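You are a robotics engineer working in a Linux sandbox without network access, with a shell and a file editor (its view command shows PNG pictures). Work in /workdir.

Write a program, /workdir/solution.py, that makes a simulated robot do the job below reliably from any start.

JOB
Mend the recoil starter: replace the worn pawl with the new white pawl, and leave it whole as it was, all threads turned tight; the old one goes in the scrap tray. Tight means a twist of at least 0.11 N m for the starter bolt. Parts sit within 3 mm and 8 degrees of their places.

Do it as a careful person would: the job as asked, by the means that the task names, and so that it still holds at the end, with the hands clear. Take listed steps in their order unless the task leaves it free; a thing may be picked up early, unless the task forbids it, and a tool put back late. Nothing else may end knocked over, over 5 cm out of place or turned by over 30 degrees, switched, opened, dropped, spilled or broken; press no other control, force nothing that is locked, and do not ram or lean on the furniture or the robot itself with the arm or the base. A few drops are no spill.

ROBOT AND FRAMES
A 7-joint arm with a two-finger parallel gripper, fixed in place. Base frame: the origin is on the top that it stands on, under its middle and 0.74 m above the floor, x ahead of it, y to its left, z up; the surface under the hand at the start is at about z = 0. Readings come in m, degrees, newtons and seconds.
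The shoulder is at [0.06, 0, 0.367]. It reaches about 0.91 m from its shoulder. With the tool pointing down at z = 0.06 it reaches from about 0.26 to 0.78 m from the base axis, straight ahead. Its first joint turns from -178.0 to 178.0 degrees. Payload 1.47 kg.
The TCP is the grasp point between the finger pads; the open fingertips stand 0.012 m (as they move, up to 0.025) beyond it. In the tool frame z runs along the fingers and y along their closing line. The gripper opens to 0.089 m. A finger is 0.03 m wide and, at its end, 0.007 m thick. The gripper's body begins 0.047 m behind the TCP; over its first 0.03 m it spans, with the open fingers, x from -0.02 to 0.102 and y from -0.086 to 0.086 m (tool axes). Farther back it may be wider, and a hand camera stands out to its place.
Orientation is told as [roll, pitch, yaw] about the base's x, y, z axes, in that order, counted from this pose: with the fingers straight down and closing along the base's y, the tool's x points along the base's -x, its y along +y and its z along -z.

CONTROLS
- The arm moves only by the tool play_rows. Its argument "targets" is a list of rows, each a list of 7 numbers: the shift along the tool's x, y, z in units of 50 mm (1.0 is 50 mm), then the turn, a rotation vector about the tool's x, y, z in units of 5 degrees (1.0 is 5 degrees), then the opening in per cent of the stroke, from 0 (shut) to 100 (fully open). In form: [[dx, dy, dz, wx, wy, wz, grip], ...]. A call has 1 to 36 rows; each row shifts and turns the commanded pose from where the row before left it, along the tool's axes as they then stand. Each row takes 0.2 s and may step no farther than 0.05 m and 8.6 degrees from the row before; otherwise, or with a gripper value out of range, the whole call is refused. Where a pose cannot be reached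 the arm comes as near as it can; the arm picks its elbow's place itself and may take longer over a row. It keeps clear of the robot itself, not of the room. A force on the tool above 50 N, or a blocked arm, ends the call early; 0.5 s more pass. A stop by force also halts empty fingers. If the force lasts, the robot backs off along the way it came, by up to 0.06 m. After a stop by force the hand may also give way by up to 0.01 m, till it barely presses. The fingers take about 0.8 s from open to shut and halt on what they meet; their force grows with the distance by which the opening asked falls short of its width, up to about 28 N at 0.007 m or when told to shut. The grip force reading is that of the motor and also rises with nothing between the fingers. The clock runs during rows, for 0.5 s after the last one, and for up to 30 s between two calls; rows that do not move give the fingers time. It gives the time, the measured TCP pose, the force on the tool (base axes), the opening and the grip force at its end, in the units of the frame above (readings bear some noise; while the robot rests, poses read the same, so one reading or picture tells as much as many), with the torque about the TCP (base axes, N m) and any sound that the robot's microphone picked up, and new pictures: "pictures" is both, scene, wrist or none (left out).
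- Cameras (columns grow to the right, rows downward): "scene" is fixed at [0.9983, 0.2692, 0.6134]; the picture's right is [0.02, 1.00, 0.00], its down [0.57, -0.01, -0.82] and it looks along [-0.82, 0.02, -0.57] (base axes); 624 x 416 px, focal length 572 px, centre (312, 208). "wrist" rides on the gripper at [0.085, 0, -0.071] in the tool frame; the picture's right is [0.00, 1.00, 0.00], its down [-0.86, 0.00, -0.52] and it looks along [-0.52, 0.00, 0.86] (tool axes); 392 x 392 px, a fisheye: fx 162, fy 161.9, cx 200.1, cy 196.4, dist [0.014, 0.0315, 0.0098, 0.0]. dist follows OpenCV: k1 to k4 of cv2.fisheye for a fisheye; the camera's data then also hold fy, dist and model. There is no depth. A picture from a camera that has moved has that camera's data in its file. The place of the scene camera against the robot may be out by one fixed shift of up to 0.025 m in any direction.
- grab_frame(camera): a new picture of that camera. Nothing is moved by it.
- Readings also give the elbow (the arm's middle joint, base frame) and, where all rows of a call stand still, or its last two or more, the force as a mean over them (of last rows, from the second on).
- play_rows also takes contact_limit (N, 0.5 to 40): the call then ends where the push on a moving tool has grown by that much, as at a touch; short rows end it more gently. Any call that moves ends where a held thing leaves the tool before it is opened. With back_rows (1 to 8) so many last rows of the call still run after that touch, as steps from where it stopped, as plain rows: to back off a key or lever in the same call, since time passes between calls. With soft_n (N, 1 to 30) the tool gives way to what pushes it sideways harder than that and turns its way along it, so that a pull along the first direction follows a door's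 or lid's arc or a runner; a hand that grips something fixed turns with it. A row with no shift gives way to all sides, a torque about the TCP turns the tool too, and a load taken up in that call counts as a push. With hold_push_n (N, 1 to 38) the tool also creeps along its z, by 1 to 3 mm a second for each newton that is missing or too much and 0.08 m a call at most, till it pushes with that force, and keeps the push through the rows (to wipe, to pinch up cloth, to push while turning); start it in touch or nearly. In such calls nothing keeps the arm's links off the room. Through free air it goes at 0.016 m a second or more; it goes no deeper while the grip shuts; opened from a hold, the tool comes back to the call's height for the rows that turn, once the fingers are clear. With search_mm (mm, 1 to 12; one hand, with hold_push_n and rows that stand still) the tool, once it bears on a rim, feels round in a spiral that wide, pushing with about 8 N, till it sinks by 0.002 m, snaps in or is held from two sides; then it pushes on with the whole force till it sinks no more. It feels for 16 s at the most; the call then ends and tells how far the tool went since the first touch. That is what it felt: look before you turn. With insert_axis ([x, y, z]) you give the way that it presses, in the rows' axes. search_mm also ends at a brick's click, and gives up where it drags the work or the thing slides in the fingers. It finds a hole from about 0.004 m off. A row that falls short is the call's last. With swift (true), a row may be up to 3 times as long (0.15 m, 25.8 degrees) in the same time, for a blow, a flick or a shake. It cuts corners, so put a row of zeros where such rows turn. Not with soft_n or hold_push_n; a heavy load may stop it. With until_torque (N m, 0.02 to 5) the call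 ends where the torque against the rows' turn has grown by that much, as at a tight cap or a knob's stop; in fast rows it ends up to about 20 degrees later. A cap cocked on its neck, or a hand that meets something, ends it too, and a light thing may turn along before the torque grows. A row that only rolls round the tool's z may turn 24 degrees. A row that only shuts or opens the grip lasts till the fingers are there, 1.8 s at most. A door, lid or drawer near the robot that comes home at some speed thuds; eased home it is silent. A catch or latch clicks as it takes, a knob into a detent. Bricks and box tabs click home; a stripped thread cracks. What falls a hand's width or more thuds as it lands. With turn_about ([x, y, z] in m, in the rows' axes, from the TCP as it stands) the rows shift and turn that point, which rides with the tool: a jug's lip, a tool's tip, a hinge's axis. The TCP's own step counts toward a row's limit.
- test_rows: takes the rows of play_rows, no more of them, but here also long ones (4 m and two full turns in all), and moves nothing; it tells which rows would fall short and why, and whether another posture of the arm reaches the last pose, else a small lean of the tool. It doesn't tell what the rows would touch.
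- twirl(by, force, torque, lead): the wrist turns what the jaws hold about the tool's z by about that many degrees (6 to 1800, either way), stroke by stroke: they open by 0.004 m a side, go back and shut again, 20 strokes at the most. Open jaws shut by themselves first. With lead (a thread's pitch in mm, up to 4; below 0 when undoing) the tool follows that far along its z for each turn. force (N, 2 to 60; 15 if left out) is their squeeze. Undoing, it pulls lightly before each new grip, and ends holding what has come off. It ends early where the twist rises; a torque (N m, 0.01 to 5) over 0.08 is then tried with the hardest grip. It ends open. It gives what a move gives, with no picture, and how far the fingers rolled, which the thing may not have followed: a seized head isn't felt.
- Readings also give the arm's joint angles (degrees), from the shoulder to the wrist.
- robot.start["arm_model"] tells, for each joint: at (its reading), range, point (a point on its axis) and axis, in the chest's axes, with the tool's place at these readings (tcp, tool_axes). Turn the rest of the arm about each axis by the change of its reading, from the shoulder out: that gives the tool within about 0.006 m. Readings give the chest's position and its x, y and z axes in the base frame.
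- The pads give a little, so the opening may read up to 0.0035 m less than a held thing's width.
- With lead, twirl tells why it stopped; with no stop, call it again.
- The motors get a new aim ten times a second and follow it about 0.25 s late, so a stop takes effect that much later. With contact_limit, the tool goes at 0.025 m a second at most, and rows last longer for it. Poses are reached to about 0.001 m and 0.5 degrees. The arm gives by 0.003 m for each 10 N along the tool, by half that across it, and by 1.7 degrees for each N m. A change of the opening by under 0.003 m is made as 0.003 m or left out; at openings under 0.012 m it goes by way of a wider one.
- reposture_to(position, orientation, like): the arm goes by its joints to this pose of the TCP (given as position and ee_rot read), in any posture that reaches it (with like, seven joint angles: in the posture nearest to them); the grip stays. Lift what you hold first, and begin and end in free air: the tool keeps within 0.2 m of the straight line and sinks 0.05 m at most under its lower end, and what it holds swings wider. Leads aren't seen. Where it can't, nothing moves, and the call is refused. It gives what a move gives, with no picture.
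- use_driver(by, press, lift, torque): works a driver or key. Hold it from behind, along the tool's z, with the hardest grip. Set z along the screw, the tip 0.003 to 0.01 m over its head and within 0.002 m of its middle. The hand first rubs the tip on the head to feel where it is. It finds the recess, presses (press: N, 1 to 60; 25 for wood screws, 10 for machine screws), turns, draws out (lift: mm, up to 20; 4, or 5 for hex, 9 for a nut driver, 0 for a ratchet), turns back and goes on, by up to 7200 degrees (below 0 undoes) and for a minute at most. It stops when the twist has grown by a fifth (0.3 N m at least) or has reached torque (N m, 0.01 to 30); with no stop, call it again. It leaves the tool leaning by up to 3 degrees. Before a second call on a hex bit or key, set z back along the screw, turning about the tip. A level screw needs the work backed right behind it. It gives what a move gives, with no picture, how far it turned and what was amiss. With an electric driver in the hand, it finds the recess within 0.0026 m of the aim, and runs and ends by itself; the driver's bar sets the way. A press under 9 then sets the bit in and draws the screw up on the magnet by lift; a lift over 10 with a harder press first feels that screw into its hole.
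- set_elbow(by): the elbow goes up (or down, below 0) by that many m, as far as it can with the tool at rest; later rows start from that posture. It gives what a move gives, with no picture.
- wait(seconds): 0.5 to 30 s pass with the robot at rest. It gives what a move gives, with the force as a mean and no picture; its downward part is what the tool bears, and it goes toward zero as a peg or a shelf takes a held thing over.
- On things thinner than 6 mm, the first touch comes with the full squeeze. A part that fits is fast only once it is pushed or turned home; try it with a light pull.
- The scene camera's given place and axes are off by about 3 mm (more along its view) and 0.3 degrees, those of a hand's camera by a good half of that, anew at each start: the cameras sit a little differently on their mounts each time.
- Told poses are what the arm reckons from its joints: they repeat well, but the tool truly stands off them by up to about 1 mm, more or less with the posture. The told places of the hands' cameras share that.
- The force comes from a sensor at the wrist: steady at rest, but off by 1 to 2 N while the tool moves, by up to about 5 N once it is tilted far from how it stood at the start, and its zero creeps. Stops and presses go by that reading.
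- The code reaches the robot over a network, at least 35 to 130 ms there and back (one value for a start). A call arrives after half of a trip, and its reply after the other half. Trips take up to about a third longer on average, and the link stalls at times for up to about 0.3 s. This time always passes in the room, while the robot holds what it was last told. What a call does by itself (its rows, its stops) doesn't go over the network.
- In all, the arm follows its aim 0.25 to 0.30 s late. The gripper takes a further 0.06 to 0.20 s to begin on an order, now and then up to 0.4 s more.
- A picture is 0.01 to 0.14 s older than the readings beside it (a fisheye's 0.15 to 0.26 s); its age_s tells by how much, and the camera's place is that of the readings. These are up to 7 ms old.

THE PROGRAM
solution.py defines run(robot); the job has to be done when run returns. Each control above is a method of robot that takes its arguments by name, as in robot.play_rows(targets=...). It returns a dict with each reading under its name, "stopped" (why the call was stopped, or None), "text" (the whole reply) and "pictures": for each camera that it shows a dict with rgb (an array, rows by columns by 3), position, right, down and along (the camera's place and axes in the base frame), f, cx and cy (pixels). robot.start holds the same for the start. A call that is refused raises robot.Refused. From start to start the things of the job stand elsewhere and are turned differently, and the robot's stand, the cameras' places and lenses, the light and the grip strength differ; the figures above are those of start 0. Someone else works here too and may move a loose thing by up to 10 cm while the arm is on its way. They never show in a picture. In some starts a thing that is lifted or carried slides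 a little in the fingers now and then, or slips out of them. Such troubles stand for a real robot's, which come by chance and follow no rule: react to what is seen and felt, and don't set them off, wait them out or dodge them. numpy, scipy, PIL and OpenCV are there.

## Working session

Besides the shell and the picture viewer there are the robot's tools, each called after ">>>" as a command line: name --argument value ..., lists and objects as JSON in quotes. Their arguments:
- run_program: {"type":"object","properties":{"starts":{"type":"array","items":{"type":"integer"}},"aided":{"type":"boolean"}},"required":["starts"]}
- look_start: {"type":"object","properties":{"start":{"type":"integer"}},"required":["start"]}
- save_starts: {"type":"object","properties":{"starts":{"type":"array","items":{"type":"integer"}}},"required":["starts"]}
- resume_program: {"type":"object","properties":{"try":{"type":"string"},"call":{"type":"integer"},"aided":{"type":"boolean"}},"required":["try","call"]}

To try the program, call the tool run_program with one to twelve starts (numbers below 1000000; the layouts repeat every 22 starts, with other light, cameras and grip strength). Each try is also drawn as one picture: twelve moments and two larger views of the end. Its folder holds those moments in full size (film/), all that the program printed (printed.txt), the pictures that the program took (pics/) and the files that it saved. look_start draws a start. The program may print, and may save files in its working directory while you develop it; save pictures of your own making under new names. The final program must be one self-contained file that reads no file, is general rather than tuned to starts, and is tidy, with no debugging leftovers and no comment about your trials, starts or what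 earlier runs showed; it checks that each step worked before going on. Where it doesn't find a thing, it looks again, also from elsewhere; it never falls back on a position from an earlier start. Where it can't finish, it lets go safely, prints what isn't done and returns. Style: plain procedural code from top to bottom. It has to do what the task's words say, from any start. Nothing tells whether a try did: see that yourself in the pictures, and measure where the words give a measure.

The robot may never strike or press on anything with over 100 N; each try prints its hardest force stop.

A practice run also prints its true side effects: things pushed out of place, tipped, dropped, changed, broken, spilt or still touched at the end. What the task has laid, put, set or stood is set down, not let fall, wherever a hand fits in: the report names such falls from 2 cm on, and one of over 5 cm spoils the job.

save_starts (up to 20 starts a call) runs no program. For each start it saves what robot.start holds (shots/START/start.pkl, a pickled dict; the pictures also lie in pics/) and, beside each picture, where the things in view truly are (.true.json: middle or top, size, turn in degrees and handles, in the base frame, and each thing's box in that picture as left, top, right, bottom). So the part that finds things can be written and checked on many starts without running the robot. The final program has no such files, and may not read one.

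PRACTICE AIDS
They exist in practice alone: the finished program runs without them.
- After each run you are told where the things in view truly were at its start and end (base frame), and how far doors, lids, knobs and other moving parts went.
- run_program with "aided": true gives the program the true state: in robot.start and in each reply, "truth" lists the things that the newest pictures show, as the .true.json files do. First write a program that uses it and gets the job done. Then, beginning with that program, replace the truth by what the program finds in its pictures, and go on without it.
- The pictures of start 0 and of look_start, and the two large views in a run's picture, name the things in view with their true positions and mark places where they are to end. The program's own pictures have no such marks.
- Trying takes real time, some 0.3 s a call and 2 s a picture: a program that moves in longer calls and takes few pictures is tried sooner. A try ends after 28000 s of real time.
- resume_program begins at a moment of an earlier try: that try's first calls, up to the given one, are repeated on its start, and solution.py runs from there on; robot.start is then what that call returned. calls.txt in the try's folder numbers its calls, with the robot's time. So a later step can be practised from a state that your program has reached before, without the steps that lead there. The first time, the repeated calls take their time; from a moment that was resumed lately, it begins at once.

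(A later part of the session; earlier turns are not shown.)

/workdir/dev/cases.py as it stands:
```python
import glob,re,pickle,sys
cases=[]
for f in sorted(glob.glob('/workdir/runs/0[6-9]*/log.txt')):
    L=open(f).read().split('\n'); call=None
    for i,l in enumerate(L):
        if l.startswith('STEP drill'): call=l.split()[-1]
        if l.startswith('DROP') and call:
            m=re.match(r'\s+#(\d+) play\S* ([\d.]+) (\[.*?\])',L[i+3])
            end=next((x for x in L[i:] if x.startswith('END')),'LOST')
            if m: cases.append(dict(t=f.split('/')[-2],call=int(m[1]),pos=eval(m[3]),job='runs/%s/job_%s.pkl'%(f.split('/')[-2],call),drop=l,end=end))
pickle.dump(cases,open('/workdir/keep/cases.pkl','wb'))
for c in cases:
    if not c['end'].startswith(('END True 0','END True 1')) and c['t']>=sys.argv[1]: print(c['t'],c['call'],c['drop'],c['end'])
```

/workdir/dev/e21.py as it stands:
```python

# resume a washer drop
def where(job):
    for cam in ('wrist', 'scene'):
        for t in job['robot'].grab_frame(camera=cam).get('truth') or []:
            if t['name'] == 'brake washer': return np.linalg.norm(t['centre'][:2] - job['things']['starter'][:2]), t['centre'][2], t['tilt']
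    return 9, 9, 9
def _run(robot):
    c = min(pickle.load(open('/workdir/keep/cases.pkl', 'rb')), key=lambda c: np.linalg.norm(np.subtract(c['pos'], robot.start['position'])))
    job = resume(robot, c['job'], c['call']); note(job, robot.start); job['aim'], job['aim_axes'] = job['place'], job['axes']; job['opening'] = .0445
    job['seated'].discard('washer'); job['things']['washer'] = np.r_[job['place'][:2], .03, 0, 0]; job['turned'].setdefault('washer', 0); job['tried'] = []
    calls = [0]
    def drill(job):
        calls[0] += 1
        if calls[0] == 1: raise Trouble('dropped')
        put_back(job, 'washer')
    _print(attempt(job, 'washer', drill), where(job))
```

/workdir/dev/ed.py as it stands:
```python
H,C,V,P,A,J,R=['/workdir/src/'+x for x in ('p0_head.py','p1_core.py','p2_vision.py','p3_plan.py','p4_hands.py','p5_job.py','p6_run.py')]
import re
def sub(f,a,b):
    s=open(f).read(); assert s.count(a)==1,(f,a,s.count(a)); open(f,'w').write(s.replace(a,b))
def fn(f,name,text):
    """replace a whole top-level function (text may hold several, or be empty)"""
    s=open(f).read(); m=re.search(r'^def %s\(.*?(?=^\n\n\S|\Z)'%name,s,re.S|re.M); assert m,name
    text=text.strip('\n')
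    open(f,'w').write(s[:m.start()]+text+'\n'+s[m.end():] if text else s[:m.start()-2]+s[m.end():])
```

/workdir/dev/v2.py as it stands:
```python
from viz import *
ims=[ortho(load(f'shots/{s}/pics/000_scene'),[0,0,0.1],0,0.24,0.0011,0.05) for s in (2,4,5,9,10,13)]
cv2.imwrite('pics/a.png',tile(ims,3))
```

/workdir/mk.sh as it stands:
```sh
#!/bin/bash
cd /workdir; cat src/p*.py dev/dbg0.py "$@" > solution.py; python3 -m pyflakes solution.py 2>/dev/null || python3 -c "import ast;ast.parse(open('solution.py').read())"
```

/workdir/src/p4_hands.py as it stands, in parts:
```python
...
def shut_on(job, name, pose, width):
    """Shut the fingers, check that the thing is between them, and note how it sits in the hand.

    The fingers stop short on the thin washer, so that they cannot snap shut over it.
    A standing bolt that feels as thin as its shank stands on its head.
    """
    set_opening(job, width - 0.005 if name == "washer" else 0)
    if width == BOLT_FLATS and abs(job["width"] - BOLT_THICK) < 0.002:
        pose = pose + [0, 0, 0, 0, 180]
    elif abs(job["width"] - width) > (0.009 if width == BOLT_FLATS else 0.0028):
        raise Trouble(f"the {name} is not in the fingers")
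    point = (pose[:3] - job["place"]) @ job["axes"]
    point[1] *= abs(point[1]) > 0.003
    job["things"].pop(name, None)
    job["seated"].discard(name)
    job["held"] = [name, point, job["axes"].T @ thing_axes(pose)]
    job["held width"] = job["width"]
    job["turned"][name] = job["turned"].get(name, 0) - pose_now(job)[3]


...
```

>>> resume_program --try "069_start2243" --call 189 --aided true

```text
start 2243: the program ran to its end; ended at 706 s after 122 calls; force stops 0; side effects: none; picture: runs/073_start2243/film.png
truly, at the start (base frame, m): recoil starter middle [0.228, -0.152, 0.031], turned -48.0 degrees; white pawl middle [0.194, -0.132, 0.032], turned 132.0 degrees; white pawl middle [0.259, -0.308, 0.011], turned 146.0 degrees; guide plate middle [0.223, -0.146, 0.051], turned -48.0 degrees; brake washer middle [0.223, -0.146, 0.059], turned -48.0 degrees; starter bolt middle [0.223, -0.146, 0.057], turned -48.0 degrees; worn pawl middle [0.251, -0.159, 0.032], turned -48.0 degrees; scrap top [0.456, -0.31, 0.004], turned -48.0 degrees; pawl block middle [0.332, -0.382, 0.008], turned -48.0 degrees; scrap tray middle [0.456, -0.31, 0.015], turned -48.0 degrees
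truly, at the end (base frame, m): recoil starter middle [0.227, -0.152, 0.031], turned -48.0 degrees; white pawl middle [0.194, -0.132, 0.032], turned 132.0 degrees; white pawl middle [0.389, -0.441, 0.006], turned 140.0 degrees; guide plate middle [0.222, -0.146, 0.051], turned -48.0 degrees; brake washer middle [0.221, -0.145, 0.06], turned -77.0 degrees; starter bolt middle [0.324, -0.389, 0.022], turned -85.0 degrees; scrap top [0.456, -0.31, 0.004], turned -48.0 degrees; starter leaflet middle [0.424, 0.034, 0.133], turned -60.0 degrees; scrap tray middle [0.456, -0.31, 0.015], turned -48.0 degrees; pawl block middle [0.332, -0.381, 0.008], turned -48.0 degrees
Trying again: dropped
fingers do not come down beside the washer
fingers do not come down beside the washer
washer is not in the fingers
True (np.float64(0.0005395653738127369), 0.06, 0)
```

>>> resume_program --try "067_start2108" --call 314 --aided true

```text
start 2108: the program ran to its end; ended at 1005 s after 161 calls; force stops 0; side effects: none; picture: runs/074_start2108/film.png
truly, at the start (base frame, m): recoil starter middle [0.371, 0.163, 0.031], turned 80.0 degrees; white pawl middle [0.376, 0.125, 0.032], turned -100.0 degrees; white pawl middle [0.572, 0.278, 0.011], turned 111.0 degrees; guide plate middle [0.369, 0.155, 0.051], turned 80.0 degrees; brake washer middle [0.369, 0.155, 0.059], turned 80.0 degrees; starter bolt middle [0.369, 0.155, 0.057], turned 80.0 degrees; scrap top [0.586, 0.341, 0.004], turned 14.0 degrees; pawl block middle [0.592, 0.198, 0.008], turned 14.0 degrees; scrap tray middle [0.586, 0.341, 0.015], turned 14.0 degrees; starter leaflet middle [0.24, 0.505, 0.133], turned 19.0 degrees
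truly, at the end (base frame, m): recoil starter middle [0.371, 0.163, 0.031], turned 80.0 degrees; white pawl middle [0.688, 0.186, 0.006], turned 179.0 degrees; guide plate middle [0.37, 0.155, 0.051], turned 80.0 degrees; brake washer middle [0.37, 0.156, 0.06], turned -10.0 degrees; starter bolt middle [0.594, 0.186, 0.022], turned 50.0 degrees; scrap top [0.586, 0.341, 0.004], turned 14.0 degrees; pawl block middle [0.591, 0.198, 0.008], turned 14.0 degrees; scrap tray middle [0.586, 0.341, 0.015], turned 14.0 degrees; starter leaflet middle [0.24, 0.505, 0.133], turned 19.0 degrees
Trying again: dropped
fingers do not come down beside the washer
fingers do not come down beside the washer
fingers do not come down beside the washer
fingers do not come down beside the washer
True (np.float64(0.0008088451297625465), 0.06, 180)
```

>>> resume_program --try "068_start2219" --call 391 --aided true

```text
start 2219: the program ran to its end; ended at 946 s after 69 calls; force stops 1, the hardest at 50 N; side effects: none; picture: runs/075_start2219/film.png
truly, at the start (base frame, m): recoil starter middle [0.251, -0.116, 0.031], turned -51.0 degrees; white pawl middle [0.106, -0.294, 0.011], turned -124.0 degrees; guide plate middle [0.246, -0.109, 0.051], turned -51.0 degrees; brake washer middle [0.246, -0.109, 0.059], turned -51.0 degrees; starter bolt middle [0.246, -0.109, 0.057], turned -51.0 degrees; worn pawl middle [0.273, -0.124, 0.032], turned -51.0 degrees; scrap top [0.419, -0.28, 0.004], turned -56.0 degrees; pawl block middle [0.286, -0.333, 0.008], turned -56.0 degrees; scrap tray middle [0.419, -0.28, 0.015], turned -56.0 degrees
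truly, at the end (base frame, m): recoil starter middle [0.253, -0.117, 0.031], turned -52.0 degrees; white pawl middle [0.22, -0.095, 0.032], turned 127.0 degrees; white pawl middle [0.21, -0.258, 0.006], turned 132.0 degrees; guide plate middle [0.248, -0.11, 0.051], turned -112.0 degrees; brake washer middle [0.248, -0.11, 0.06], turned -155.0 degrees; starter bolt middle [0.276, -0.34, 0.022], turned -86.0 degrees; worn pawl middle [0.275, -0.125, 0.032], turned -50.0 degrees; scrap top [0.419, -0.28, 0.004], turned -56.0 degrees; starter leaflet middle [0.421, 0.041, 0.133], turned -56.0 degrees; scrap tray middle [0.419, -0.28, 0.015], turned -56.0 degrees; pawl block middle [0.286, -0.333, 0.008], turned -56.0 degrees
Trying again: dropped
washer slipped from the fingers
True (np.float64(0.001090718577407932), 0.06, 180)
```

>>> resume_program --try "069_start2237" --call 324 --aided true

```text
start 2237: the program ran to its end; ended at 852 s after 88 calls; force stops 1, the hardest at 58 N; side effects: none; picture: runs/076_start2237/film.png
truly, at the start (base frame, m): recoil starter middle [0.334, 0.089, 0.031], turned 3.0 degrees; white pawl middle [0.498, -0.085, 0.006], turned 100.0 degrees; guide plate middle [0.326, 0.088, 0.051], turned 3.0 degrees; brake washer middle [0.326, 0.088, 0.059], turned 3.0 degrees; starter bolt middle [0.326, 0.088, 0.057], turned 3.0 degrees; worn pawl middle [0.355, 0.101, 0.032], turned 3.0 degrees; scrap top [0.665, 0.133, 0.004], turned -5.0 degrees; pawl block middle [0.532, -0.056, 0.008], turned -13.0 degrees; scrap tray middle [0.665, 0.133, 0.015], turned -5.0 degrees
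truly, at the end (base frame, m): recoil starter middle [0.333, 0.089, 0.031], turned 3.0 degrees; white pawl middle [0.695, -0.027, 0.006], turned 162.0 degrees; guide plate middle [0.325, 0.088, 0.051], turned 3.0 degrees; brake washer middle [0.325, 0.089, 0.06], turned 149.0 degrees; starter bolt middle [0.529, -0.067, 0.022], turned -37.0 degrees; worn pawl middle [0.353, 0.102, 0.032], turned 5.0 degrees; scrap top [0.665, 0.133, 0.004], turned -5.0 degrees; pawl block middle [0.532, -0.056, 0.008], turned -13.0 degrees; scrap tray middle [0.665, 0.133, 0.015], turned -5.0 degrees; starter leaflet middle [0.314, 0.403, 0.133], turned 1.0 degrees
Trying again: dropped
fingers do not come down beside the washer
fingers do not come down beside the washer
True (np.float64(0.00042344805812454), 0.06, 0)
```

```bash
cd /workdir; for r in runs/07[1-6]_*; do echo == $r; grep -A12 "set_opening.* w 0.0 q" $r/log.txt | grep "play\[3\]\|play\[8\]\|play " | head -8 | sed 's/err \[[^]]*\]//; s/ q \[[^]]*\]//; s/  */ /g' | cut -c1-125 | tail -6; grep "T brake" $r/log.txt | uniq; done
```

```text
== runs/071_start2303
 #161 play[3] 352.2 [0.4026, 0.0483, 0.0574] [-7. 0.] F [0.1, -0.2, 0.2] M 0.01 w 0.0 stopped in row 26: the force on the too
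 #162 play 354.1 [0.4029, 0.0482, 0.0574] [-7. 0.] F [-0.3, -0.5, 2.5] M 0.01 w 0.0 
 #163 play[8] 357.5 [0.4221, 0.0137, 0.0556] [-7. 0.] F [0.1, 0.2, -0.4] M 0.01 w 0.0 
 #164 play 358.9 [0.4216, 0.0138, 0.0956] [-7. 0.] F [0.2, 0.1, -0.4] M 0.0 w 0.0 
 #166 play 363.9 [0.303, 0.1261, 0.1292] [-48. 0.] F [0.3, 0.1, -0.4] M 0.0 w 0.0884 
 #168 play 366.1 [0.387, 0.0854, 0.129] [-74.4 -0. ] F [0.0, 0.1, -0.4] M 0.01 w 0.0884 
    T brake washer [0.405, 0.048, 0.017] 46.0 76 [-0.006, 0.039]
    T brake washer [0.423, 0.033, 0.003] 105.0 180 [0.0, 0.005]
    T brake washer [0.325, 0.088, 0.06] 96.0 180 [0.057, 0.062]
== runs/072_start2316
 #186 play[3] 400.7 [0.3154, 0.4531, 0.057] [60.6 0. ] F [0.1, -0.1, 0.2] M 0.01 w 0.0 stopped in row 28: the force on the to
 #187 play 402.5 [0.3148, 0.4525, 0.0571] [60.6 0. ] F [-0.2, 0.2, 2.2] M 0.01 w 0.0 
 #188 play[8] 406.0 [0.3345, 0.4874, 0.0561] [60.6 0. ] F [0.6, -0.2, -0.1] M 0.0 w 0.0 
 #189 play 407.6 [0.3349, 0.4873, 0.0957] [60.6 0. ] F [0.5, -0.6, 0.0] M 0.01 w 0.0 
 #191 play 412.5 [0.2361, 0.3605, 0.129] [64. -0.] F [0.7, -0.3, -0.3] M 0.0 w 0.0889 
 #193 play 414.4 [0.3018, 0.3534, 0.1291] [55.6 -0. ] F [0.3, -0.4, -0.1] M 0.01 w 0.0889 
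    T brake washer [0.313, 0.45, 0.017] -14.0 77 [-0.006, 0.039]
    T brake washer [0.316, 0.452, 0.016] -27.0 90 [-0.006, 0.039]
    T brake washer [0.287, 0.366, 0.06] -59.0 180 [0.057, 0.062]
== runs/073_start2243
 #238 play[8] 543.1 [0.1265, -0.1788, 0.0729] [-97.5 -20. ] F [-0.2, 0.2, 0.1] M -0.05 w 0.0 
 #240 play[3] 551.0 [0.1262, -0.1791, 0.033] [-97.5 -20. ] F [-0.1, -0.2, 0.6] M -0.03 w 0.0 stopped in row 29: the force on 
 #241 play 552.9 [0.1262, -0.1788, 0.0329] [-97.5 -20. ] F [0.1, 0.4, 3.8] M -0.04 w 0.0 
 #242 play[8] 556.4 [0.0896, -0.1923, 0.033] [-97.5 -20. ] F [0.0, 0.1, -0.1] M -0.03 w 0.0 
 #243 play 557.9 [0.0891, -0.1918, 0.0729] [-97.5 -20. ] F [0.1, 0.0, -0.1] M -0.02 w 0.0 
 #245 play 564.7 [0.1962, -0.2171, 0.1296] [178.2 -0. ] F [-0.2, 0.1, 0.0] M -0.02 w 0.0888 
    T brake washer [0.134, -0.176, 0.003] -76.0 0 [0.0, 0.005]
    T brake washer [0.106, -0.186, 0.003] -76.0 0 [0.0, 0.005]
    T brake washer [0.106, -0.183, 0.003] -76.0 0 [0.0, 0.005]
    T brake washer [0.221, -0.145, 0.06] -77.0 0 [0.057, 0.062]
== runs/074_start2108
 #399 play[3] 838.5 [0.3221, 0.2273, 0.0575] [25.9 0. ] F [0.5, -0.3, 1.2] M 0.01 w 0.0 stopped in row 27: the force on the t
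 #400 play 840.3 [0.3222, 0.2274, 0.0575] [25.9 0. ] F [0.1, -0.8, 3.6] M 0.01 w 0.0 
 #401 play[8] 843.8 [0.3027, 0.2616, 0.0562] [25.9 0. ] F [0.8, -0.4, 0.7] M 0.0 w 0.0 
 #402 play 845.5 [0.3026, 0.2614, 0.0967] [25.9 0. ] F [0.5, -0.3, 0.8] M 0.0 w 0.0 
 #404 play 850.3 [0.2215, 0.2194, 0.1287] [-21.9 0. ] F [0.8, -0.4, 0.6] M 0.0 w 0.0888 
 #406 play 852.6 [0.3016, 0.2803, 0.1282] [-38.5 -0. ] F [0.4, -0.4, 0.8] M 0.0 w 0.0888 
    T brake washer [0.323, 0.226, 0.017] 40.0 92 [-0.006, 0.039]
    T brake washer [0.295, 0.274, 0.003] -11.0 180 [0.0, 0.005]
    T brake washer [0.37, 0.156, 0.06] -10.0 180 [0.057, 0.062]
== runs/075_start2219
    T brake washer [0.248, -0.11, 0.06] -155.0 180 [0.057, 0.062]
== runs/076_start2237
 #367 play[3] 758.5 [0.3478, 0.006, 0.0576] [-43.8 0. ] F [-0.4, 0.0, 0.6] M 0.01 w 0.0 stopped in row 25: the force on the t
 #368 play 760.3 [0.3477, 0.006, 0.0575] [-43.8 0. ] F [-0.9, 0.3, 3.0] M 0.01 w 0.0 
 #369 play[8] 763.8 [0.3542, -0.0335, 0.0559] [-43.8 0. ] F [-0.2, 0.3, -0.1] M 0.01 w 0.0 
 #370 play 765.2 [0.3541, -0.0333, 0.0962] [-43.8 0. ] F [-0.3, 0.3, -0.3] M 0.0 w 0.0 
 #372 play 769.8 [0.3311, 0.0645, 0.1285] [-44. 0.] F [-0.4, 0.0, -0.3] M 0.01 w 0.089 
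 #374 play 771.8 [0.2888, 0.122, 0.1283] [-65.4 0. ] F [-0.2, 0.1, 0.0] M 0.01 w 0.089 
    T brake washer [0.348, 0.003, 0.017] -155.0 105 [-0.006, 0.039]
    T brake washer [0.349, -0.015, 0.003] 149.0 0 [0.0, 0.005]
    T brake washer [0.325, 0.089, 0.06] 149.0 0 [0.057, 0.062]
```

```bash
cd /workdir && f() { sed 's/err \[[^]]*\]//; s/  */ /g; s/the force on the tool//' | cut -c1-190; }; for r in runs/075_* runs/076_*; do echo == $r; grep -B7 -A2 "passed its limit\|held thing left" $r/log.txt | f; done; grep "PRINT\|take washer\|T brake\|set_opening.* w 0.0 q" runs/074_*/log.txt | f
```

```text
== runs/075_start2219
#416 take washer [ 0.3485 -0.3833 0. 6.9057 2.4021] [ 0.3485 -0.3833 0.0247 525.7448 0. ] 0.0330
 #417 play[3] 855.9 [0.3478, -0.383, 0.0238] [165.7 -0. ] F [0.6, -0.1, 0.9] M 0.01 w 0.0456 q [-20, 43, -30, 121, 47, 28, 108] stopped in row 36:  changed by as much as was ask
 #418 play 856.7 [0.3478, -0.3827, 0.0257] [165.7 -0. ] F [0.4, 0.1, 0.8] M 0.02 w 0.0456 q [-20, 43, -30, 121, 47, 28, 108] 
#418 shut_on washer [ 0.3485 -0.3833 0.0002 6.9057 2.4021] 0.0330
 #419 set_opening 858.4 [0.3477, -0.3827, 0.0256] [165.7 -0. ] F [0.4, 0.1, 1.0] M 0.01 w 0.0328 q [-20, 43, -30, 121, 47, 28, 108] 
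 #420 play[5] 859.7 [0.3476, -0.3827, 0.0408] [165.7 -0. ] F [0.4, 0.2, 0.6] M 0.0 w 0.0328 q [-18, 41, -32, 122, 45, 29, 110] 
#420 hover starter <lambda>
 #421 play 861.8 [0.3412, -0.307, 0.1065] [-167. 0.] F [0.4, -0.1, 0.6] M 0.01 w 0.0275 q [-5, 21, -39, 139, 29, 27, 98] stopped in row 8: the held thing left the tool; the commanded pose is
PRINT Trying again: the washer slipped from the fingers
#421 free_hand
== runs/076_start2237
PRINT Trying again: dropped
 T brake washer [0.323, 0.226, 0.017] 40.0 92 [-0.006, 0.039]
 T brake washer [0.323, 0.226, 0.017] 40.0 92 [-0.006, 0.039]
 T brake washer [0.323, 0.226, 0.017] 40.0 92 [-0.006, 0.039]
 T brake washer [0.323, 0.226, 0.017] 40.0 92 [-0.006, 0.039]
 T brake washer [0.323, 0.226, 0.017] 40.0 92 [-0.006, 0.039]
 T brake washer [0.323, 0.226, 0.017] 40.0 92 [-0.006, 0.039]
#359 take washer [ 0.3219 0.2274 0.0171 309.0853 76.9389] [ 0.3147 0.2421 0.0399 474.0853 0. ] 0.0330
PRINT Trying again: the fingers do not come down beside the washer
 T brake washer [0.323, 0.226, 0.017] 40.0 92 [-0.006, 0.039]
#374 take washer [ 0.3199 0.2267 0.017 306.6401 74.5023] [ 0.3133 0.2416 0.0399 471.6401 0. ] 0.0330
PRINT Trying again: the fingers do not come down beside the washer
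 T brake washer [0.323, 0.226, 0.017] 40.0 92 [-0.006, 0.039]
 T brake washer [0.323, 0.226, 0.017] 40.0 92 [-0.006, 0.039]
 T brake washer [0.323, 0.226, 0.017] 40.0 92 [-0.006, 0.039]
 #396 set_opening 825.3 [0.4126, 0.2745, 0.1292] [-179.4 -0. ] F [0.6, -0.3, 0.6] M -0.01 w 0.0 q [21, 17, 17, 134, -9, 30, -136] 
 T brake washer [0.323, 0.226, 0.017] 40.0 92 [-0.006, 0.039]
#414 take washer [0.317 0.2397 0.001 1.1399 3.7823] [ 0.3168 0.2397 0.0257 106.1399 0. ] 0.0330
PRINT Trying again: the fingers do not come down beside the washer
 T brake washer [0.323, 0.226, 0.017] 40.0 92 [-0.006, 0.039]
#428 take washer [ 0.3167 0.2397 0.0012 240.3156 5.2512] [ 0.3133 0.2459 0.026 480.3156 0. ] 0.0330
PRINT Trying again: the fingers do not come down beside the washer
 T brake washer [0.323, 0.226, 0.017] 40.0 92 [-0.006, 0.039]
 #438 set_opening 929.2 [0.349, 0.1837, 0.1293] [151.3 0. ] F [0.8, -0.2, 0.6] M 0.01 w 0.0 q [16, 1, 16, 155, -1, 24, -118] 
 T brake washer [0.295, 0.274, 0.003] -11.0 180 [0.0, 0.005]
#460 take washer [0.2948 0.2739 0. 0. 0. ] [ 0.2948 0.2739 0.0247 410.1189 0. ] 0.0330
 T brake washer [0.37, 0.156, 0.06] -10.0 180 [0.057, 0.062]
```

```bash
cd /workdir && python3 - <<'E'
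exec(open('/workdir/dev/ed.py').read())
sub(A,'width - 0.005 if name','width - 0.006 if name')
E
cat dev/e16.py dev/e0.py; for r in runs/04[78]_* runs/05[67]_* runs/06[45]_*; do p=$(grep -c slipped $r/printed.txt); [ $p -gt 0 ] && echo $r $(grep slipped $r/printed.txt | sed 's/Trying again: the //; s/ slipped from the fingers//' | tr '\n' ','); done
```

```text
DROP.update({'p':.15,'plate':1,'bolt':1,'pawl':0,'washer':1,'worn pawl':0,'seed':1})

runs/047_start66 plate,
runs/047_start67 pawl,plate,
runs/048_start77 plate,
runs/056_start90 plate,plate,plate,plate,
runs/056_start94 pawl,
runs/056_start97 washer,
runs/057_start102 washer,
runs/057_start108 bolt,bolt,worn pawl,
runs/065_start122 pawl,
runs/065_start123 bolt,
runs/065_start127 washer,
runs/065_start128 washer,
runs/065_start129 washer,
```

```bash
cd /workdir && echo "DROP.update({'p':.2,'plate':2,'bolt':1,'pawl':2,'washer':0,'worn pawl':2,'seed':1})" > dev/e22.py && ./mk.sh dev/e22.py && ./ck | tail -1
```

```text
smoke ok
```

>>> run_program --starts '[2400,2403,2405,2408,2411,2414,2416,2418]' --aided true

```text
start 2400: the program ran to its end; ended at 842 s after 424 calls; force stops 0; side effects: none; picture: runs/077_start2400/film.png
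truly, at the start (base frame, m): recoil starter middle [0.305, 0.154, 0.031], turned -7.0 degrees; white pawl middle [0.589, 0.101, 0.011], turned 150.0 degrees; guide plate middle [0.297, 0.156, 0.051], turned -7.0 degrees; brake washer middle [0.297, 0.156, 0.059], turned -7.0 degrees; starter bolt middle [0.297, 0.156, 0.057], turned -7.0 degrees; worn pawl middle [0.328, 0.164, 0.032], turned -7.0 degrees; scrap top [0.598, 0.297, 0.004], turned 11.0 degrees; pawl block middle [0.596, 0.154, 0.008], turned 11.0 degrees; scrap tray middle [0.598, 0.297, 0.015], turned 11.0 degrees; starter leaflet middle [0.281, 0.461, 0.133], turned 27.0 degrees
truly, at the end (base frame, m): recoil starter middle [0.304, 0.155, 0.031], turned -5.0 degrees; white pawl middle [0.326, 0.165, 0.032], turned -3.0 degrees; guide plate middle [0.296, 0.155, 0.051], turned -6.0 degrees; brake washer middle [0.297, 0.156, 0.059], turned 4.0 degrees; starter bolt middle [0.296, 0.156, 0.057], turned 104.0 degrees; worn pawl middle [0.599, 0.298, 0.011], turned -61.0 degrees; scrap top [0.598, 0.297, 0.004], turned 11.0 degrees; starter leaflet middle [0.281, 0.461, 0.133], turned 27.0 degrees; pawl block middle [0.595, 0.154, 0.008], turned 11.0 degrees; scrap tray middle [0.598, 0.297, 0.015], turned 11.0 degrees
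pawl slipped from the fingers
bolt slipped from the fingers
washer slipped from the fingers
plate slipped from the fingers
The bolt is tightened to 0.17 N m.
The starter is mended.

start 2403: the program ran to its end; ended at 1043 s after 506 calls; force stops 0; side effects: none; picture: runs/077_start2403/film.png
truly, at the start (base frame, m): recoil starter middle [0.232, 0.251, 0.031], turned 1.0 degrees; white pawl middle [0.371, 0.406, 0.011], turned -60.0 degrees; guide plate middle [0.224, 0.251, 0.051], turned 1.0 degrees; brake washer middle [0.224, 0.251, 0.059], turned 1.0 degrees; starter bolt middle [0.224, 0.251, 0.057], turned 1.0 degrees; worn pawl middle [0.253, 0.263, 0.032], turned 1.0 degrees; scrap top [0.437, 0.547, 0.004], turned 35.0 degrees; pawl block middle [0.493, 0.416, 0.008], turned 35.0 degrees; starter leaflet middle [0.123, 0.612, 0.133], turned 35.0 degrees; scrap tray middle [0.437, 0.547, 0.015], turned 35.0 degrees
truly, at the end (base frame, m): recoil starter middle [0.231, 0.252, 0.031], turned 6.0 degrees; white pawl middle [0.251, 0.266, 0.032], turned 5.0 degrees; guide plate middle [0.223, 0.251, 0.051], turned 6.0 degrees; brake washer middle [0.223, 0.252, 0.059], turned 5.0 degrees; starter bolt middle [0.223, 0.251, 0.057], turned 36.0 degrees; worn pawl middle [0.44, 0.548, 0.011], turned -33.0 degrees; scrap top [0.437, 0.547, 0.004], turned 35.0 degrees; pawl block middle [0.492, 0.415, 0.008], turned 35.0 degrees; starter leaflet middle [0.123, 0.612, 0.133], turned 35.0 degrees; scrap tray middle [0.437, 0.547, 0.015], turned 35.0 degrees
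pawl slipped from the fingers
pawl slipped from the fingers
bolt slipped from the fingers
plate slipped from the fingers
plate slipped from the fingers
The bolt is tightened to 0.18 N m.
The starter is mended.

start 2405: the program ran to its end; ended at 915 s after 449 calls; force stops 0; side effects: none; picture: runs/077_start2405/film.png
truly, at the start (base frame, m): recoil starter middle [0.377, 0.257, 0.031], turned 35.0 degrees; white pawl middle [0.354, 0.226, 0.032], turned -145.0 degrees; white pawl middle [0.576, 0.325, 0.011], turned 83.0 degrees; guide plate middle [0.371, 0.252, 0.051], turned 35.0 degrees; brake washer middle [0.371, 0.252, 0.059], turned 35.0 degrees; starter bolt middle [0.371, 0.252, 0.057], turned 35.0 degrees; scrap top [0.497, 0.511, 0.004], turned 31.0 degrees
truly, at the end (base frame, m): recoil starter middle [0.375, 0.255, 0.031], turned 33.0 degrees; white pawl middle [0.387, 0.277, 0.032], turned 32.0 degrees; guide plate middle [0.369, 0.251, 0.051], turned 33.0 degrees; brake washer middle [0.369, 0.251, 0.059], turned 33.0 degrees; starter bolt middle [0.368, 0.251, 0.057], turned 121.0 degrees; worn pawl middle [0.499, 0.508, 0.011], turned -129.0 degrees; scrap top [0.497, 0.511, 0.004], turned 31.0 degrees; pawl block middle [0.543, 0.375, 0.008], turned 31.0 degrees; scrap tray middle [0.497, 0.511, 0.015], turned 31.0 degrees; starter leaflet middle [0.038, 0.533, 0.133], turned 23.0 degrees
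pawl slipped from the fingers
bolt slipped from the fingers
pawl slipped from the fingers
plate slipped from the fingers
The bolt is tightened to 0.17 N m.
The starter is mended.

start 2408: the program ran to its end; ended at 1014 s after 480 calls; force stops 0; side effects: st worn was dropped, not set down; picture: runs/077_start2408/film.png
truly, at the start (base frame, m): recoil starter middle [0.13, -0.223, 0.031], turned -48.0 degrees; white pawl middle [0.514, -0.603, 0.011], turned 73.0 degrees; guide plate middle [0.125, -0.217, 0.051], turned -48.0 degrees; brake washer middle [0.125, -0.217, 0.059], turned -48.0 degrees; starter bolt middle [0.125, -0.217, 0.057], turned -48.0 degrees; scrap top [0.372, -0.277, 0.004], turned 115.0 degrees; scrap tray middle [0.372, -0.277, 0.015], turned 115.0 degrees
truly, at the end (base frame, m): recoil starter middle [0.13, -0.223, 0.031], turned -49.0 degrees; white pawl middle [0.152, -0.231, 0.032], turned -47.0 degrees; guide plate middle [0.125, -0.217, 0.051], turned -50.0 degrees; brake washer middle [0.125, -0.217, 0.059], turned -74.0 degrees; starter bolt middle [0.125, -0.217, 0.057], turned 37.0 degrees; worn pawl middle [0.345, -0.266, 0.01], turned 86.0 degrees; scrap top [0.372, -0.277, 0.004], turned 115.0 degrees; scrap tray middle [0.372, -0.277, 0.015], turned 115.0 degrees; pawl block middle [0.366, -0.523, 0.008], turned -58.0 degrees
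bolt slipped from the fingers
bolt slipped from the fingers
worn pawl slipped from the fingers
plate slipped from the fingers
plate slipped from the fingers
plate slipped from the fingers
washer slipped from the fingers
The bolt is tightened to 0.17 N m.
The starter is mended.

start 2411: the program ran to its end; ended at 1107 s after 530 calls; force stops 0; side effects: none; picture: runs/077_start2411/film.png
truly, at the start (base frame, m): recoil starter middle [0.329, -0.409, 0.031], turned 43.0 degrees; white pawl middle [0.2, 0.092, 0.011], turned 18.0 degrees; guide plate middle [0.323, -0.414, 0.051], turned 43.0 degrees; brake washer middle [0.323, -0.414, 0.059], turned 43.0 degrees; starter bolt middle [0.323, -0.414, 0.057], turned 43.0 degrees; worn pawl middle [0.336, -0.386, 0.032], turned 43.0 degrees; scrap top [0.231, -0.138, 0.004], turned 163.0 degrees; starter leaflet middle [0.022, -0.407, 0.133], turned 92.0 degrees; scrap tray middle [0.231, -0.138, 0.015], turned 163.0 degrees
truly, at the end (base frame, m): recoil starter middle [0.331, -0.41, 0.031], turned 39.0 degrees; white pawl middle [0.309, -0.443, 0.032], turned -141.0 degrees; white pawl middle [0.34, -0.388, 0.032], turned 38.0 degrees; guide plate middle [0.325, -0.416, 0.051], turned 39.0 degrees; brake washer middle [0.324, -0.415, 0.059], turned 37.0 degrees; starter bolt middle [0.324, -0.415, 0.057], turned -134.0 degrees; worn pawl middle [0.228, -0.133, 0.009], turned -156.0 degrees; scrap top [0.231, -0.138, 0.004], turned 163.0 degrees; starter leaflet middle [0.022, -0.407, 0.133], turned 92.0 degrees; scrap tray middle [0.231, -0.138, 0.015], turned 163.0 degrees; length of timber middle [0.168, -0.747, 0.019], turned -169.0 degrees
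arm was stopped on its way: stopped in row 2: the arm was blocked (arm
pawl slipped from the fingers
pawl slipped from the fingers
bolt slipped from the fingers
plate slipped from the fingers
plate slipped from the fingers
worn pawl slipped from the fingers
worn pawl slipped from the fingers
The bolt is tightened to 0.18 N m.
The starter is mended.

start 2414: the program ran to its end; ended at 1001 s after 499 calls; force stops 0; side effects: st worn was dropped, not set down; picture: runs/077_start2414/film.png
truly, at the start (base frame, m): recoil starter middle [0.253, -0.161, 0.031], turned -80.0 degrees; white pawl middle [0.235, -0.126, 0.032], turned 100.0 degrees; white pawl middle [0.41, -0.34, 0.011], turned 152.0 degrees; guide plate middle [0.252, -0.153, 0.051], turned -80.0 degrees; brake washer middle [0.252, -0.153, 0.059], turned -80.0 degrees; starter bolt middle [0.252, -0.153, 0.057], turned -80.0 degrees; scrap top [0.592, -0.328, 0.004], turned -45.0 degrees; starter leaflet middle [0.545, 0.039, 0.133], turned -53.0 degrees
truly, at the end (base frame, m): recoil starter middle [0.253, -0.159, 0.031], turned -80.0 degrees; white pawl middle [0.268, -0.178, 0.032], turned -81.0 degrees; guide plate middle [0.252, -0.152, 0.051], turned -81.0 degrees; brake washer middle [0.252, -0.152, 0.059], turned -81.0 degrees; starter bolt middle [0.252, -0.151, 0.057], turned -73.0 degrees; worn pawl middle [0.633, -0.321, 0.009], turned -54.0 degrees; scrap top [0.592, -0.328, 0.004], turned -45.0 degrees; starter leaflet middle [0.545, 0.039, 0.133], turned -53.0 degrees; pawl block middle [0.472, -0.405, 0.008], turned -45.0 degrees; scrap tray middle [0.592, -0.328, 0.015], turned -45.0 degrees
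pawl slipped from the fingers
pawl slipped from the fingers
plate slipped from the fingers
plate slipped from the fingers
worn pawl slipped from the fingers
bolt slipped from the fingers
The bolt is tightened to 0.16 N m.
The starter is mended.

start 2416: the program ran to its end; ended at 739 s after 354 calls; force stops 0; side effects: none; picture: runs/077_start2416/film.png
truly, at the start (base frame, m): recoil starter middle [0.371, 0.163, 0.031], turned 80.0 degrees; white pawl middle [0.572, 0.278, 0.011], turned 111.0 degrees; guide plate middle [0.369, 0.155, 0.051], turned 80.0 degrees; brake washer middle [0.369, 0.155, 0.059], turned 80.0 degrees; starter bolt middle [0.369, 0.155, 0.057], turned 80.0 degrees; scrap top [0.586, 0.341, 0.004], turned 14.0 degrees; pawl block middle [0.592, 0.198, 0.008], turned 14.0 degrees
truly, at the end (base frame, m): recoil starter middle [0.372, 0.163, 0.031], turned 76.0 degrees; white pawl middle [0.365, 0.186, 0.032], turned 77.0 degrees; guide plate middle [0.37, 0.156, 0.051], turned 75.0 degrees; brake washer middle [0.37, 0.156, 0.059], turned 75.0 degrees; starter bolt middle [0.37, 0.155, 0.057], turned -156.0 degrees; worn pawl middle [0.592, 0.328, 0.01], turned -155.0 degrees; scrap top [0.586, 0.341, 0.004], turned 14.0 degrees; pawl block middle [0.592, 0.198, 0.008], turned 15.0 degrees; scrap tray middle [0.586, 0.341, 0.015], turned 14.0 degrees; starter leaflet middle [0.24, 0.505, 0.133], turned 19.0 degrees
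plate slipped from the fingers
bolt slipped from the fingers
The bolt is tightened to 0.21 N m.
The starter is mended.

start 2418: the program ran to its end; ended at 776 s after 370 calls; force stops 0; side effects: none; picture: runs/077_start2418/film.png
truly, at the start (base frame, m): recoil starter middle [0.283, 0.202, 0.031], turned -34.0 degrees; white pawl middle [0.667, 0.177, 0.011], turned -110.0 degrees; guide plate middle [0.276, 0.207, 0.051], turned -34.0 degrees; brake washer middle [0.276, 0.207, 0.059], turned -34.0 degrees; starter bolt middle [0.276, 0.207, 0.057], turned -34.0 degrees; worn pawl middle [0.307, 0.2, 0.032], turned -34.0 degrees; scrap top [0.627, 0.297, 0.004], turned 8.0 degrees; pawl block middle [0.617, 0.154, 0.008], turned 8.0 degrees
truly, at the end (base frame, m): recoil starter middle [0.284, 0.203, 0.031], turned -33.0 degrees; white pawl middle [0.307, 0.202, 0.032], turned -31.0 degrees; guide plate middle [0.277, 0.208, 0.051], turned -33.0 degrees; brake washer middle [0.277, 0.208, 0.059], turned -33.0 degrees; starter bolt middle [0.277, 0.207, 0.057], turned 66.0 degrees; worn pawl middle [0.621, 0.31, 0.01], turned 19.0 degrees; scrap top [0.627, 0.297, 0.004], turned 8.0 degrees; starter leaflet middle [0.186, 0.461, 0.133], turned 12.0 degrees; pawl block middle [0.617, 0.154, 0.008], turned 9.0 degrees; scrap tray middle [0.627, 0.297, 0.015], turned 8.0 degrees; length of timber middle [-0.119, 0.35, 0.019], turned 95.0 degrees
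bolt slipped from the fingers
plate slipped from the fingers
The bolt is tightened to 0.17 N m.
The starter is mended.
```

```bash
cd /workdir; grep -n -B10 -A8 "PRINT.*blocked" runs/077_start2411/log.txt | sed 's/err \[[^]]*\]//; s/  */ /g' | cut -c1-220; python3 dev/verify.py 077; grep -l blocked runs/0[4-7]*/printed.txt
```

```text
23-#26 find pawl None
24- #29 play 60.4 [0.2448, 0.0754, 0.1002] [170.2 15. ] F [0.5, 0.0, -0.2] M 0.01 w 0.0887 q [-26, -10, 48, 170, 29, 33, -175] 
25- #30 play[8] 62.4 [0.2455, 0.0753, 0.0798] [170.2 15. ] F [0.6, 0.1, -0.3] M 0.02 w 0.0887 q [-29, -1, 49, 170, 20, 25, -169] 
26-REPOSTURE [ -29. -1. 49. 170. 20. 25. -169.] [ -29. -1. 49. 170. 20. 25. -169.] None dev xy 1 z 0..0
27-#32 recognise pawl . [ 0.182 0.086 0.006 15. 0. ] 0.1400
28- = recognise [ 0.2004 0.0925 0.006 198.6206 180. ]
29- = find [ 0.2004 0.0925 0.006 198.6206 180. ]
30-#32 choose_station pawl
31- #33 set_opening 66.8 [0.2445, 0.0752, 0.0796] [170.2 15. ] F [0.7, 0.1, -0.1] M 0.02 w 0.0184 q [-29, -1, 49, 170, 20, 25, -169] 
32- #34 play 68.2 [0.2522, 0.0776, 0.0792] [170.2 12.3] F [0.6, 0.1, -0.6] M 0.01 w 0.0184 q [-28, -1, 50, 171, 20, 22, -168] stopped in row 2: the arm was blocked (arm near the robot's body); the
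33:PRINT Trying again: the arm was stopped on its way: stopped in row 2: the arm was blocked (arm near the robot's body); the commanded pose is now the measured one
34-#34 free_hand
35- #35 play[8] 71.2 [0.2518, 0.0776, 0.1399] [170.2 12.3] F [1.1, -0.4, -0.5] M 0.0 w 0.0184 q [-16, -25, 40, 170, 32, 45, -176] 
36-#35 gather pawl
37- #36 set_opening 72.7 [0.2519, 0.0776, 0.1397] [170.2 12.3] F [1.1, 0.0, -0.3] M 0.01 w 0.0887 q [-16, -24, 40, 170, 32, 45, -176] 
38-#36 locate pawl
39- #37 play 74.9 [0.3182, 0.1058, 0.1287] [169.8 0. ] F [0.4, -0.3, -0.1] M 0.0 w 0.0887 q [-21, -13, 49, 167, 25, 24, -165] 
40-REPOSTURE [ -21. -13. 49. 167. 25. 24. -165.] [ -6. -11. 32. 167. 15. 23. -158.] None dev xy 1 z -0..1
41-REPOSTURE [ -6. -11. 32. 167. 15. 23. -158.] [ 8. -10. 17. 167. 8. 22. -153.] None dev xy 1 z -1..0
077 2400 350 0.70 0.4mm 2.0deg | 0.65 0.3mm -0.4deg
077 2403 408 0.69 0.8mm -0.9deg | 0.70 0.3mm 0.1deg
077 2405 345 0.72 0.6mm -1.4deg | 0.69 0.3mm -0.4deg
077 2408 361 0.69 0.4mm 1.7deg | 0.68 0.5mm -0.1deg
077 2411 458 0.72 0.6mm -0.6deg | 0.80 0.5mm -0.0deg
077 2414 355 0.72 1.0mm -0.8deg | 0.87 0.3mm 0.3deg
077 2416 262 0.72 0.2mm 0.8deg | 0.67 0.4mm -0.3deg
077 2418 295 0.66 0.3mm 1.6deg | 0.76 0.3mm 0.3deg
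runs/043_start54/printed.txt
runs/077_start2411/printed.txt
```

```bash
cd /workdir && cat src/p*.py > solution.py && ./ck && cp solution.py keep/v5.py && diff keep/v4.py solution.py | grep '^>' | cut -c1-170 | head -120; awk '{ if (length>132) print NR": "length }' solution.py; grep -n -i "truth\|open(\|pickle\|debug\|trial\|print(" solution.py
```

```text
unused []
[ 0.66602533  0.13316673  0.         -4.81166371  0.        ] [0.61359999 0.03219772 0.099      3.32860803 0.        ] 155
[(array([ 0.682, -0.01 ,  0.   ]), np.float64(74.0789253414494))] 0.1666123867034912
[ 6.72986021e-01 -7.30604241e-03  2.51200000e-02  3.44125655e+02
  0.00000000e+00]
[ 6.82000000e-01 -1.00000000e-02  2.60000000e-02  3.44078925e+02
  0.00000000e+00]
0.020385265350341797
[ 0.48227903  0.15003437  0.02472857 19.85367913  0.        ]
smoke ok
> RINGS = [(RIM_INNER, RIM_TOP), (0.066, 0.024), (0.058, 0.024), (0.0495, REEL_TOP), (0.04, REEL_TOP),
>          (0.0105, 0.044), (0.007, POST_TOP)]             # radius and height, from the rim in to the post
> BACK_LIMIT = 0.05                                        # how far the hand goes behind the foot of the leaflet
> # ---------------------------------------------------------------- reach
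> 
> def behind(job, places):
>     """How far places lie behind the foot of the leaflet.  A wall may stand right behind its top."""
>     return places[..., :3] @ job["leaflet"][:3] + job["leaflet"][3]
> 
>     return bool(job["held"]) and job["width"] > max(job["held width"] - 0.004, job["opening"] + 0.002)
> def leg(job, start, end, step, swing):
>     """Poses from start to end; long legs curve around the robot, but not out to the wall, and the wrist stays in range."""
>         bulge = behind(job, poses) - max(behind(job, start), behind(job, end), BACK_LIMIT)
>         poses[:, :3] -= np.maximum(bulge, 0)[:, None] * job["leaflet"][:3]
>         poses += leg(job, poses[-1], station, step, swing)
>            "stations": [], "last seen": {}, "view turn": 0, "strictness": 0.8, "leaflet": np.zeros(4),
>     extras = {"starter": [box(0.013, 0.042, 0.03) + [HANDLE_OUT, 0, 0]] + [disc(*ring) for ring in RINGS],
>               "block": [box(0.013, 0.016, BLOCK_TOP)], "plate": [disc(0.025, 0.003), disc(HUB_WIDTH / 2, 0.013)]}
>     cost = (cost.reshape(plans.shape[:2]) + 100 * np.maximum(behind(job, plans), 0)).sum(1) + extra
>     """Up, across at the lowest clear height, and down to the pose.  The hand goes across upright if it can.
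> 
>     With its wrist straight the arm may stray from its way, so it then rises higher.
>     """
>     unsteady = abs(job["reply"]["joint angles"][5]) < 8 and np.linalg.norm(pose[:2] - start[:2]) > 0.06
>     for z in np.arange(np.clip(max(start[2], pose[2]), 0.13 if unsteady else 0.04, 0.16), 0.37, 0.01):
>         path = [step for a, b in zip(way, way[1:]) for step in leg(job, a, b, 0.02, 8)]
>         return abs(angles[2]) > 80 and "bench" in job and (angles[3] > 165 or not job["held"])
>     depth = behind(job, job["grid"])
>     likely = (top | ~mosaic(pictures, job["grid"])[1]) & (depth < 0)
>     job["bench"] = (likely | ndimage.binary_fill_holes(job["bare"])) & (depth < BACK_LIMIT) & ~stand
>     The fingers stop short on the thin washer, so that they cannot snap shut over it.
>     set_opening(job, width - 0.006 if name == "washer" else 0)
>     """From just above: come down, shut and lift.  At the very bench, or beside the thin washer, touch ground first and ease off."""
>     tips = lowest_tip(grip, axes, width)
>     aloft = tips > 0.002
>     if aloft and name != "washer":
>         ground = lowest_tip(job["place"], job["axes"], job["width"])
>         if not (met or aloft) or ground > 0.003 + aloft * tips:
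>         pose = raised(pose, 0 if aloft else ground)
>     travel(job, raised(pose, 0.02 - min(lowest_tip(pose, hand_axes(*pose[3:]), job["width"]), 0)))
>     elif name == "washer":
>         lean = np.clip(wrap(lean, 180), -30, 45)
> def washer_grips(washer):
>     """Ways to take a washer across its level diameter.
> 
>     A leaning hand gets the corners of its fingers into a narrow place; their very edges will do for a washer that stands on end.
>     """
>     middle, tilt, grips = placed(washer, WASHER_THICK / 2 * UP), abs(wrap(washer[4], 180)), []
>     ways = [(lean, 0) for lean in (0, 15, 28, 40)] + [(0, shift) for shift in (0.007, 0.011, 0.014)]
>     for lean, shift in ways + [(-lean, -shift) for lean, shift in ways[1:]]:
>         foot = at_height(middle, max(middle[2] - WASHER_THICK / 2 - 0.00006 * abs(lean), 0))
>         dislike = abs(lean) / 40 + (shift / 0.007) ** 2 * (2.5 - tilt / 45)
>         grips += [(low_grip(foot + shift * toward(washer[3] + facing), washer[3] + facing, lean, WASHER_WIDTH), WASHER_WIDTH,
>                    dislike + tilt * abs(np.sin(np.radians(facing))) / 4) for facing in range(0, 360, 15)]
>     return grips
> 
> 
>     if name == "washer":
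>         return washer_grips(pose)
> def draw_clear(job, name):
>     """Set the shut fingertips lightly on a part that they cannot get around, and draw it along the bench to where there is room."""
>     pose, others = job["things"][name], obstacles(job, (name,))
>     top = at_height(pose, placed(pose, np.vstack(shape_of(name)[0]))[:, 2].max())
>     plans, extra = [], []
>     for way in toward(np.arange(0.0, 360.0, 20)):
>         room = sum(min(np.linalg.norm((others - top - out * way)[:, :2], axis=1).min(), 0.04) for out in (0.01, 0.02, 0.04))
>         for stance in stances(top, (0, -20, 20)):
>             for out in (0, 0.007):
>                 plans.append([low_grip(top + (out + more) * way, *stance, 0) for more in (0, 0.04)])
>                 extra.append(abs(stance[1]) / 10 + 150 * out - 100 * room)
>     start, end = plans[easiest(job, raised(np.array(plans), 0.003), 0, (name,), np.array(extra))]
>     job["tried"].append(start)
>     set_opening(job, 0)
>     travel(job, raised(start, 0.035))
>     if not feel_down(job, 0.045):
>         raise Trouble(f"the {name} is not under the fingers")
>     bear_down(job, 4)
>     go(job, pose_now(job) + end - start, step=WARY, contact_limit=8)
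>     go(job, raised(pose_now(job), 0.04), step=0.01)
> 
> 
>     things = job["things"]
>                if behind(job, place - 0.35 * toward(heading)) < -0.05]
>     failures = sum(np.linalg.norm(grip[:2] - pose[:2]) < 0.04 for grip in job["tried"])
>     if failures % 3 == 2 and pose[2] < 0.021 and not in_tray(job, pose):
>         draw_clear(job, name)
>         set_opening(job, STROKE)
>         pose = locate(job, name)
>     if np.linalg.norm(pose[:2] - job["things"]["starter"][:2]) < 2 * HANDLE_OUT:
>     awkward = name in FACETS and (room < 0.034 or not 0.22 < stretch(pose) < 0.69)
>     if job["opening"] <= max(job["width"] - 0.001, 0):
881: 134
892: 138
1651:            print(f"The bolt is tightened to {twists[-1]:.2f} N m.")
1850:            print(f"Trying again: {trouble}")
1871:    print("Not done: " + ", ".join(step[0] for step in steps) if steps else "The starter is mended.")
```

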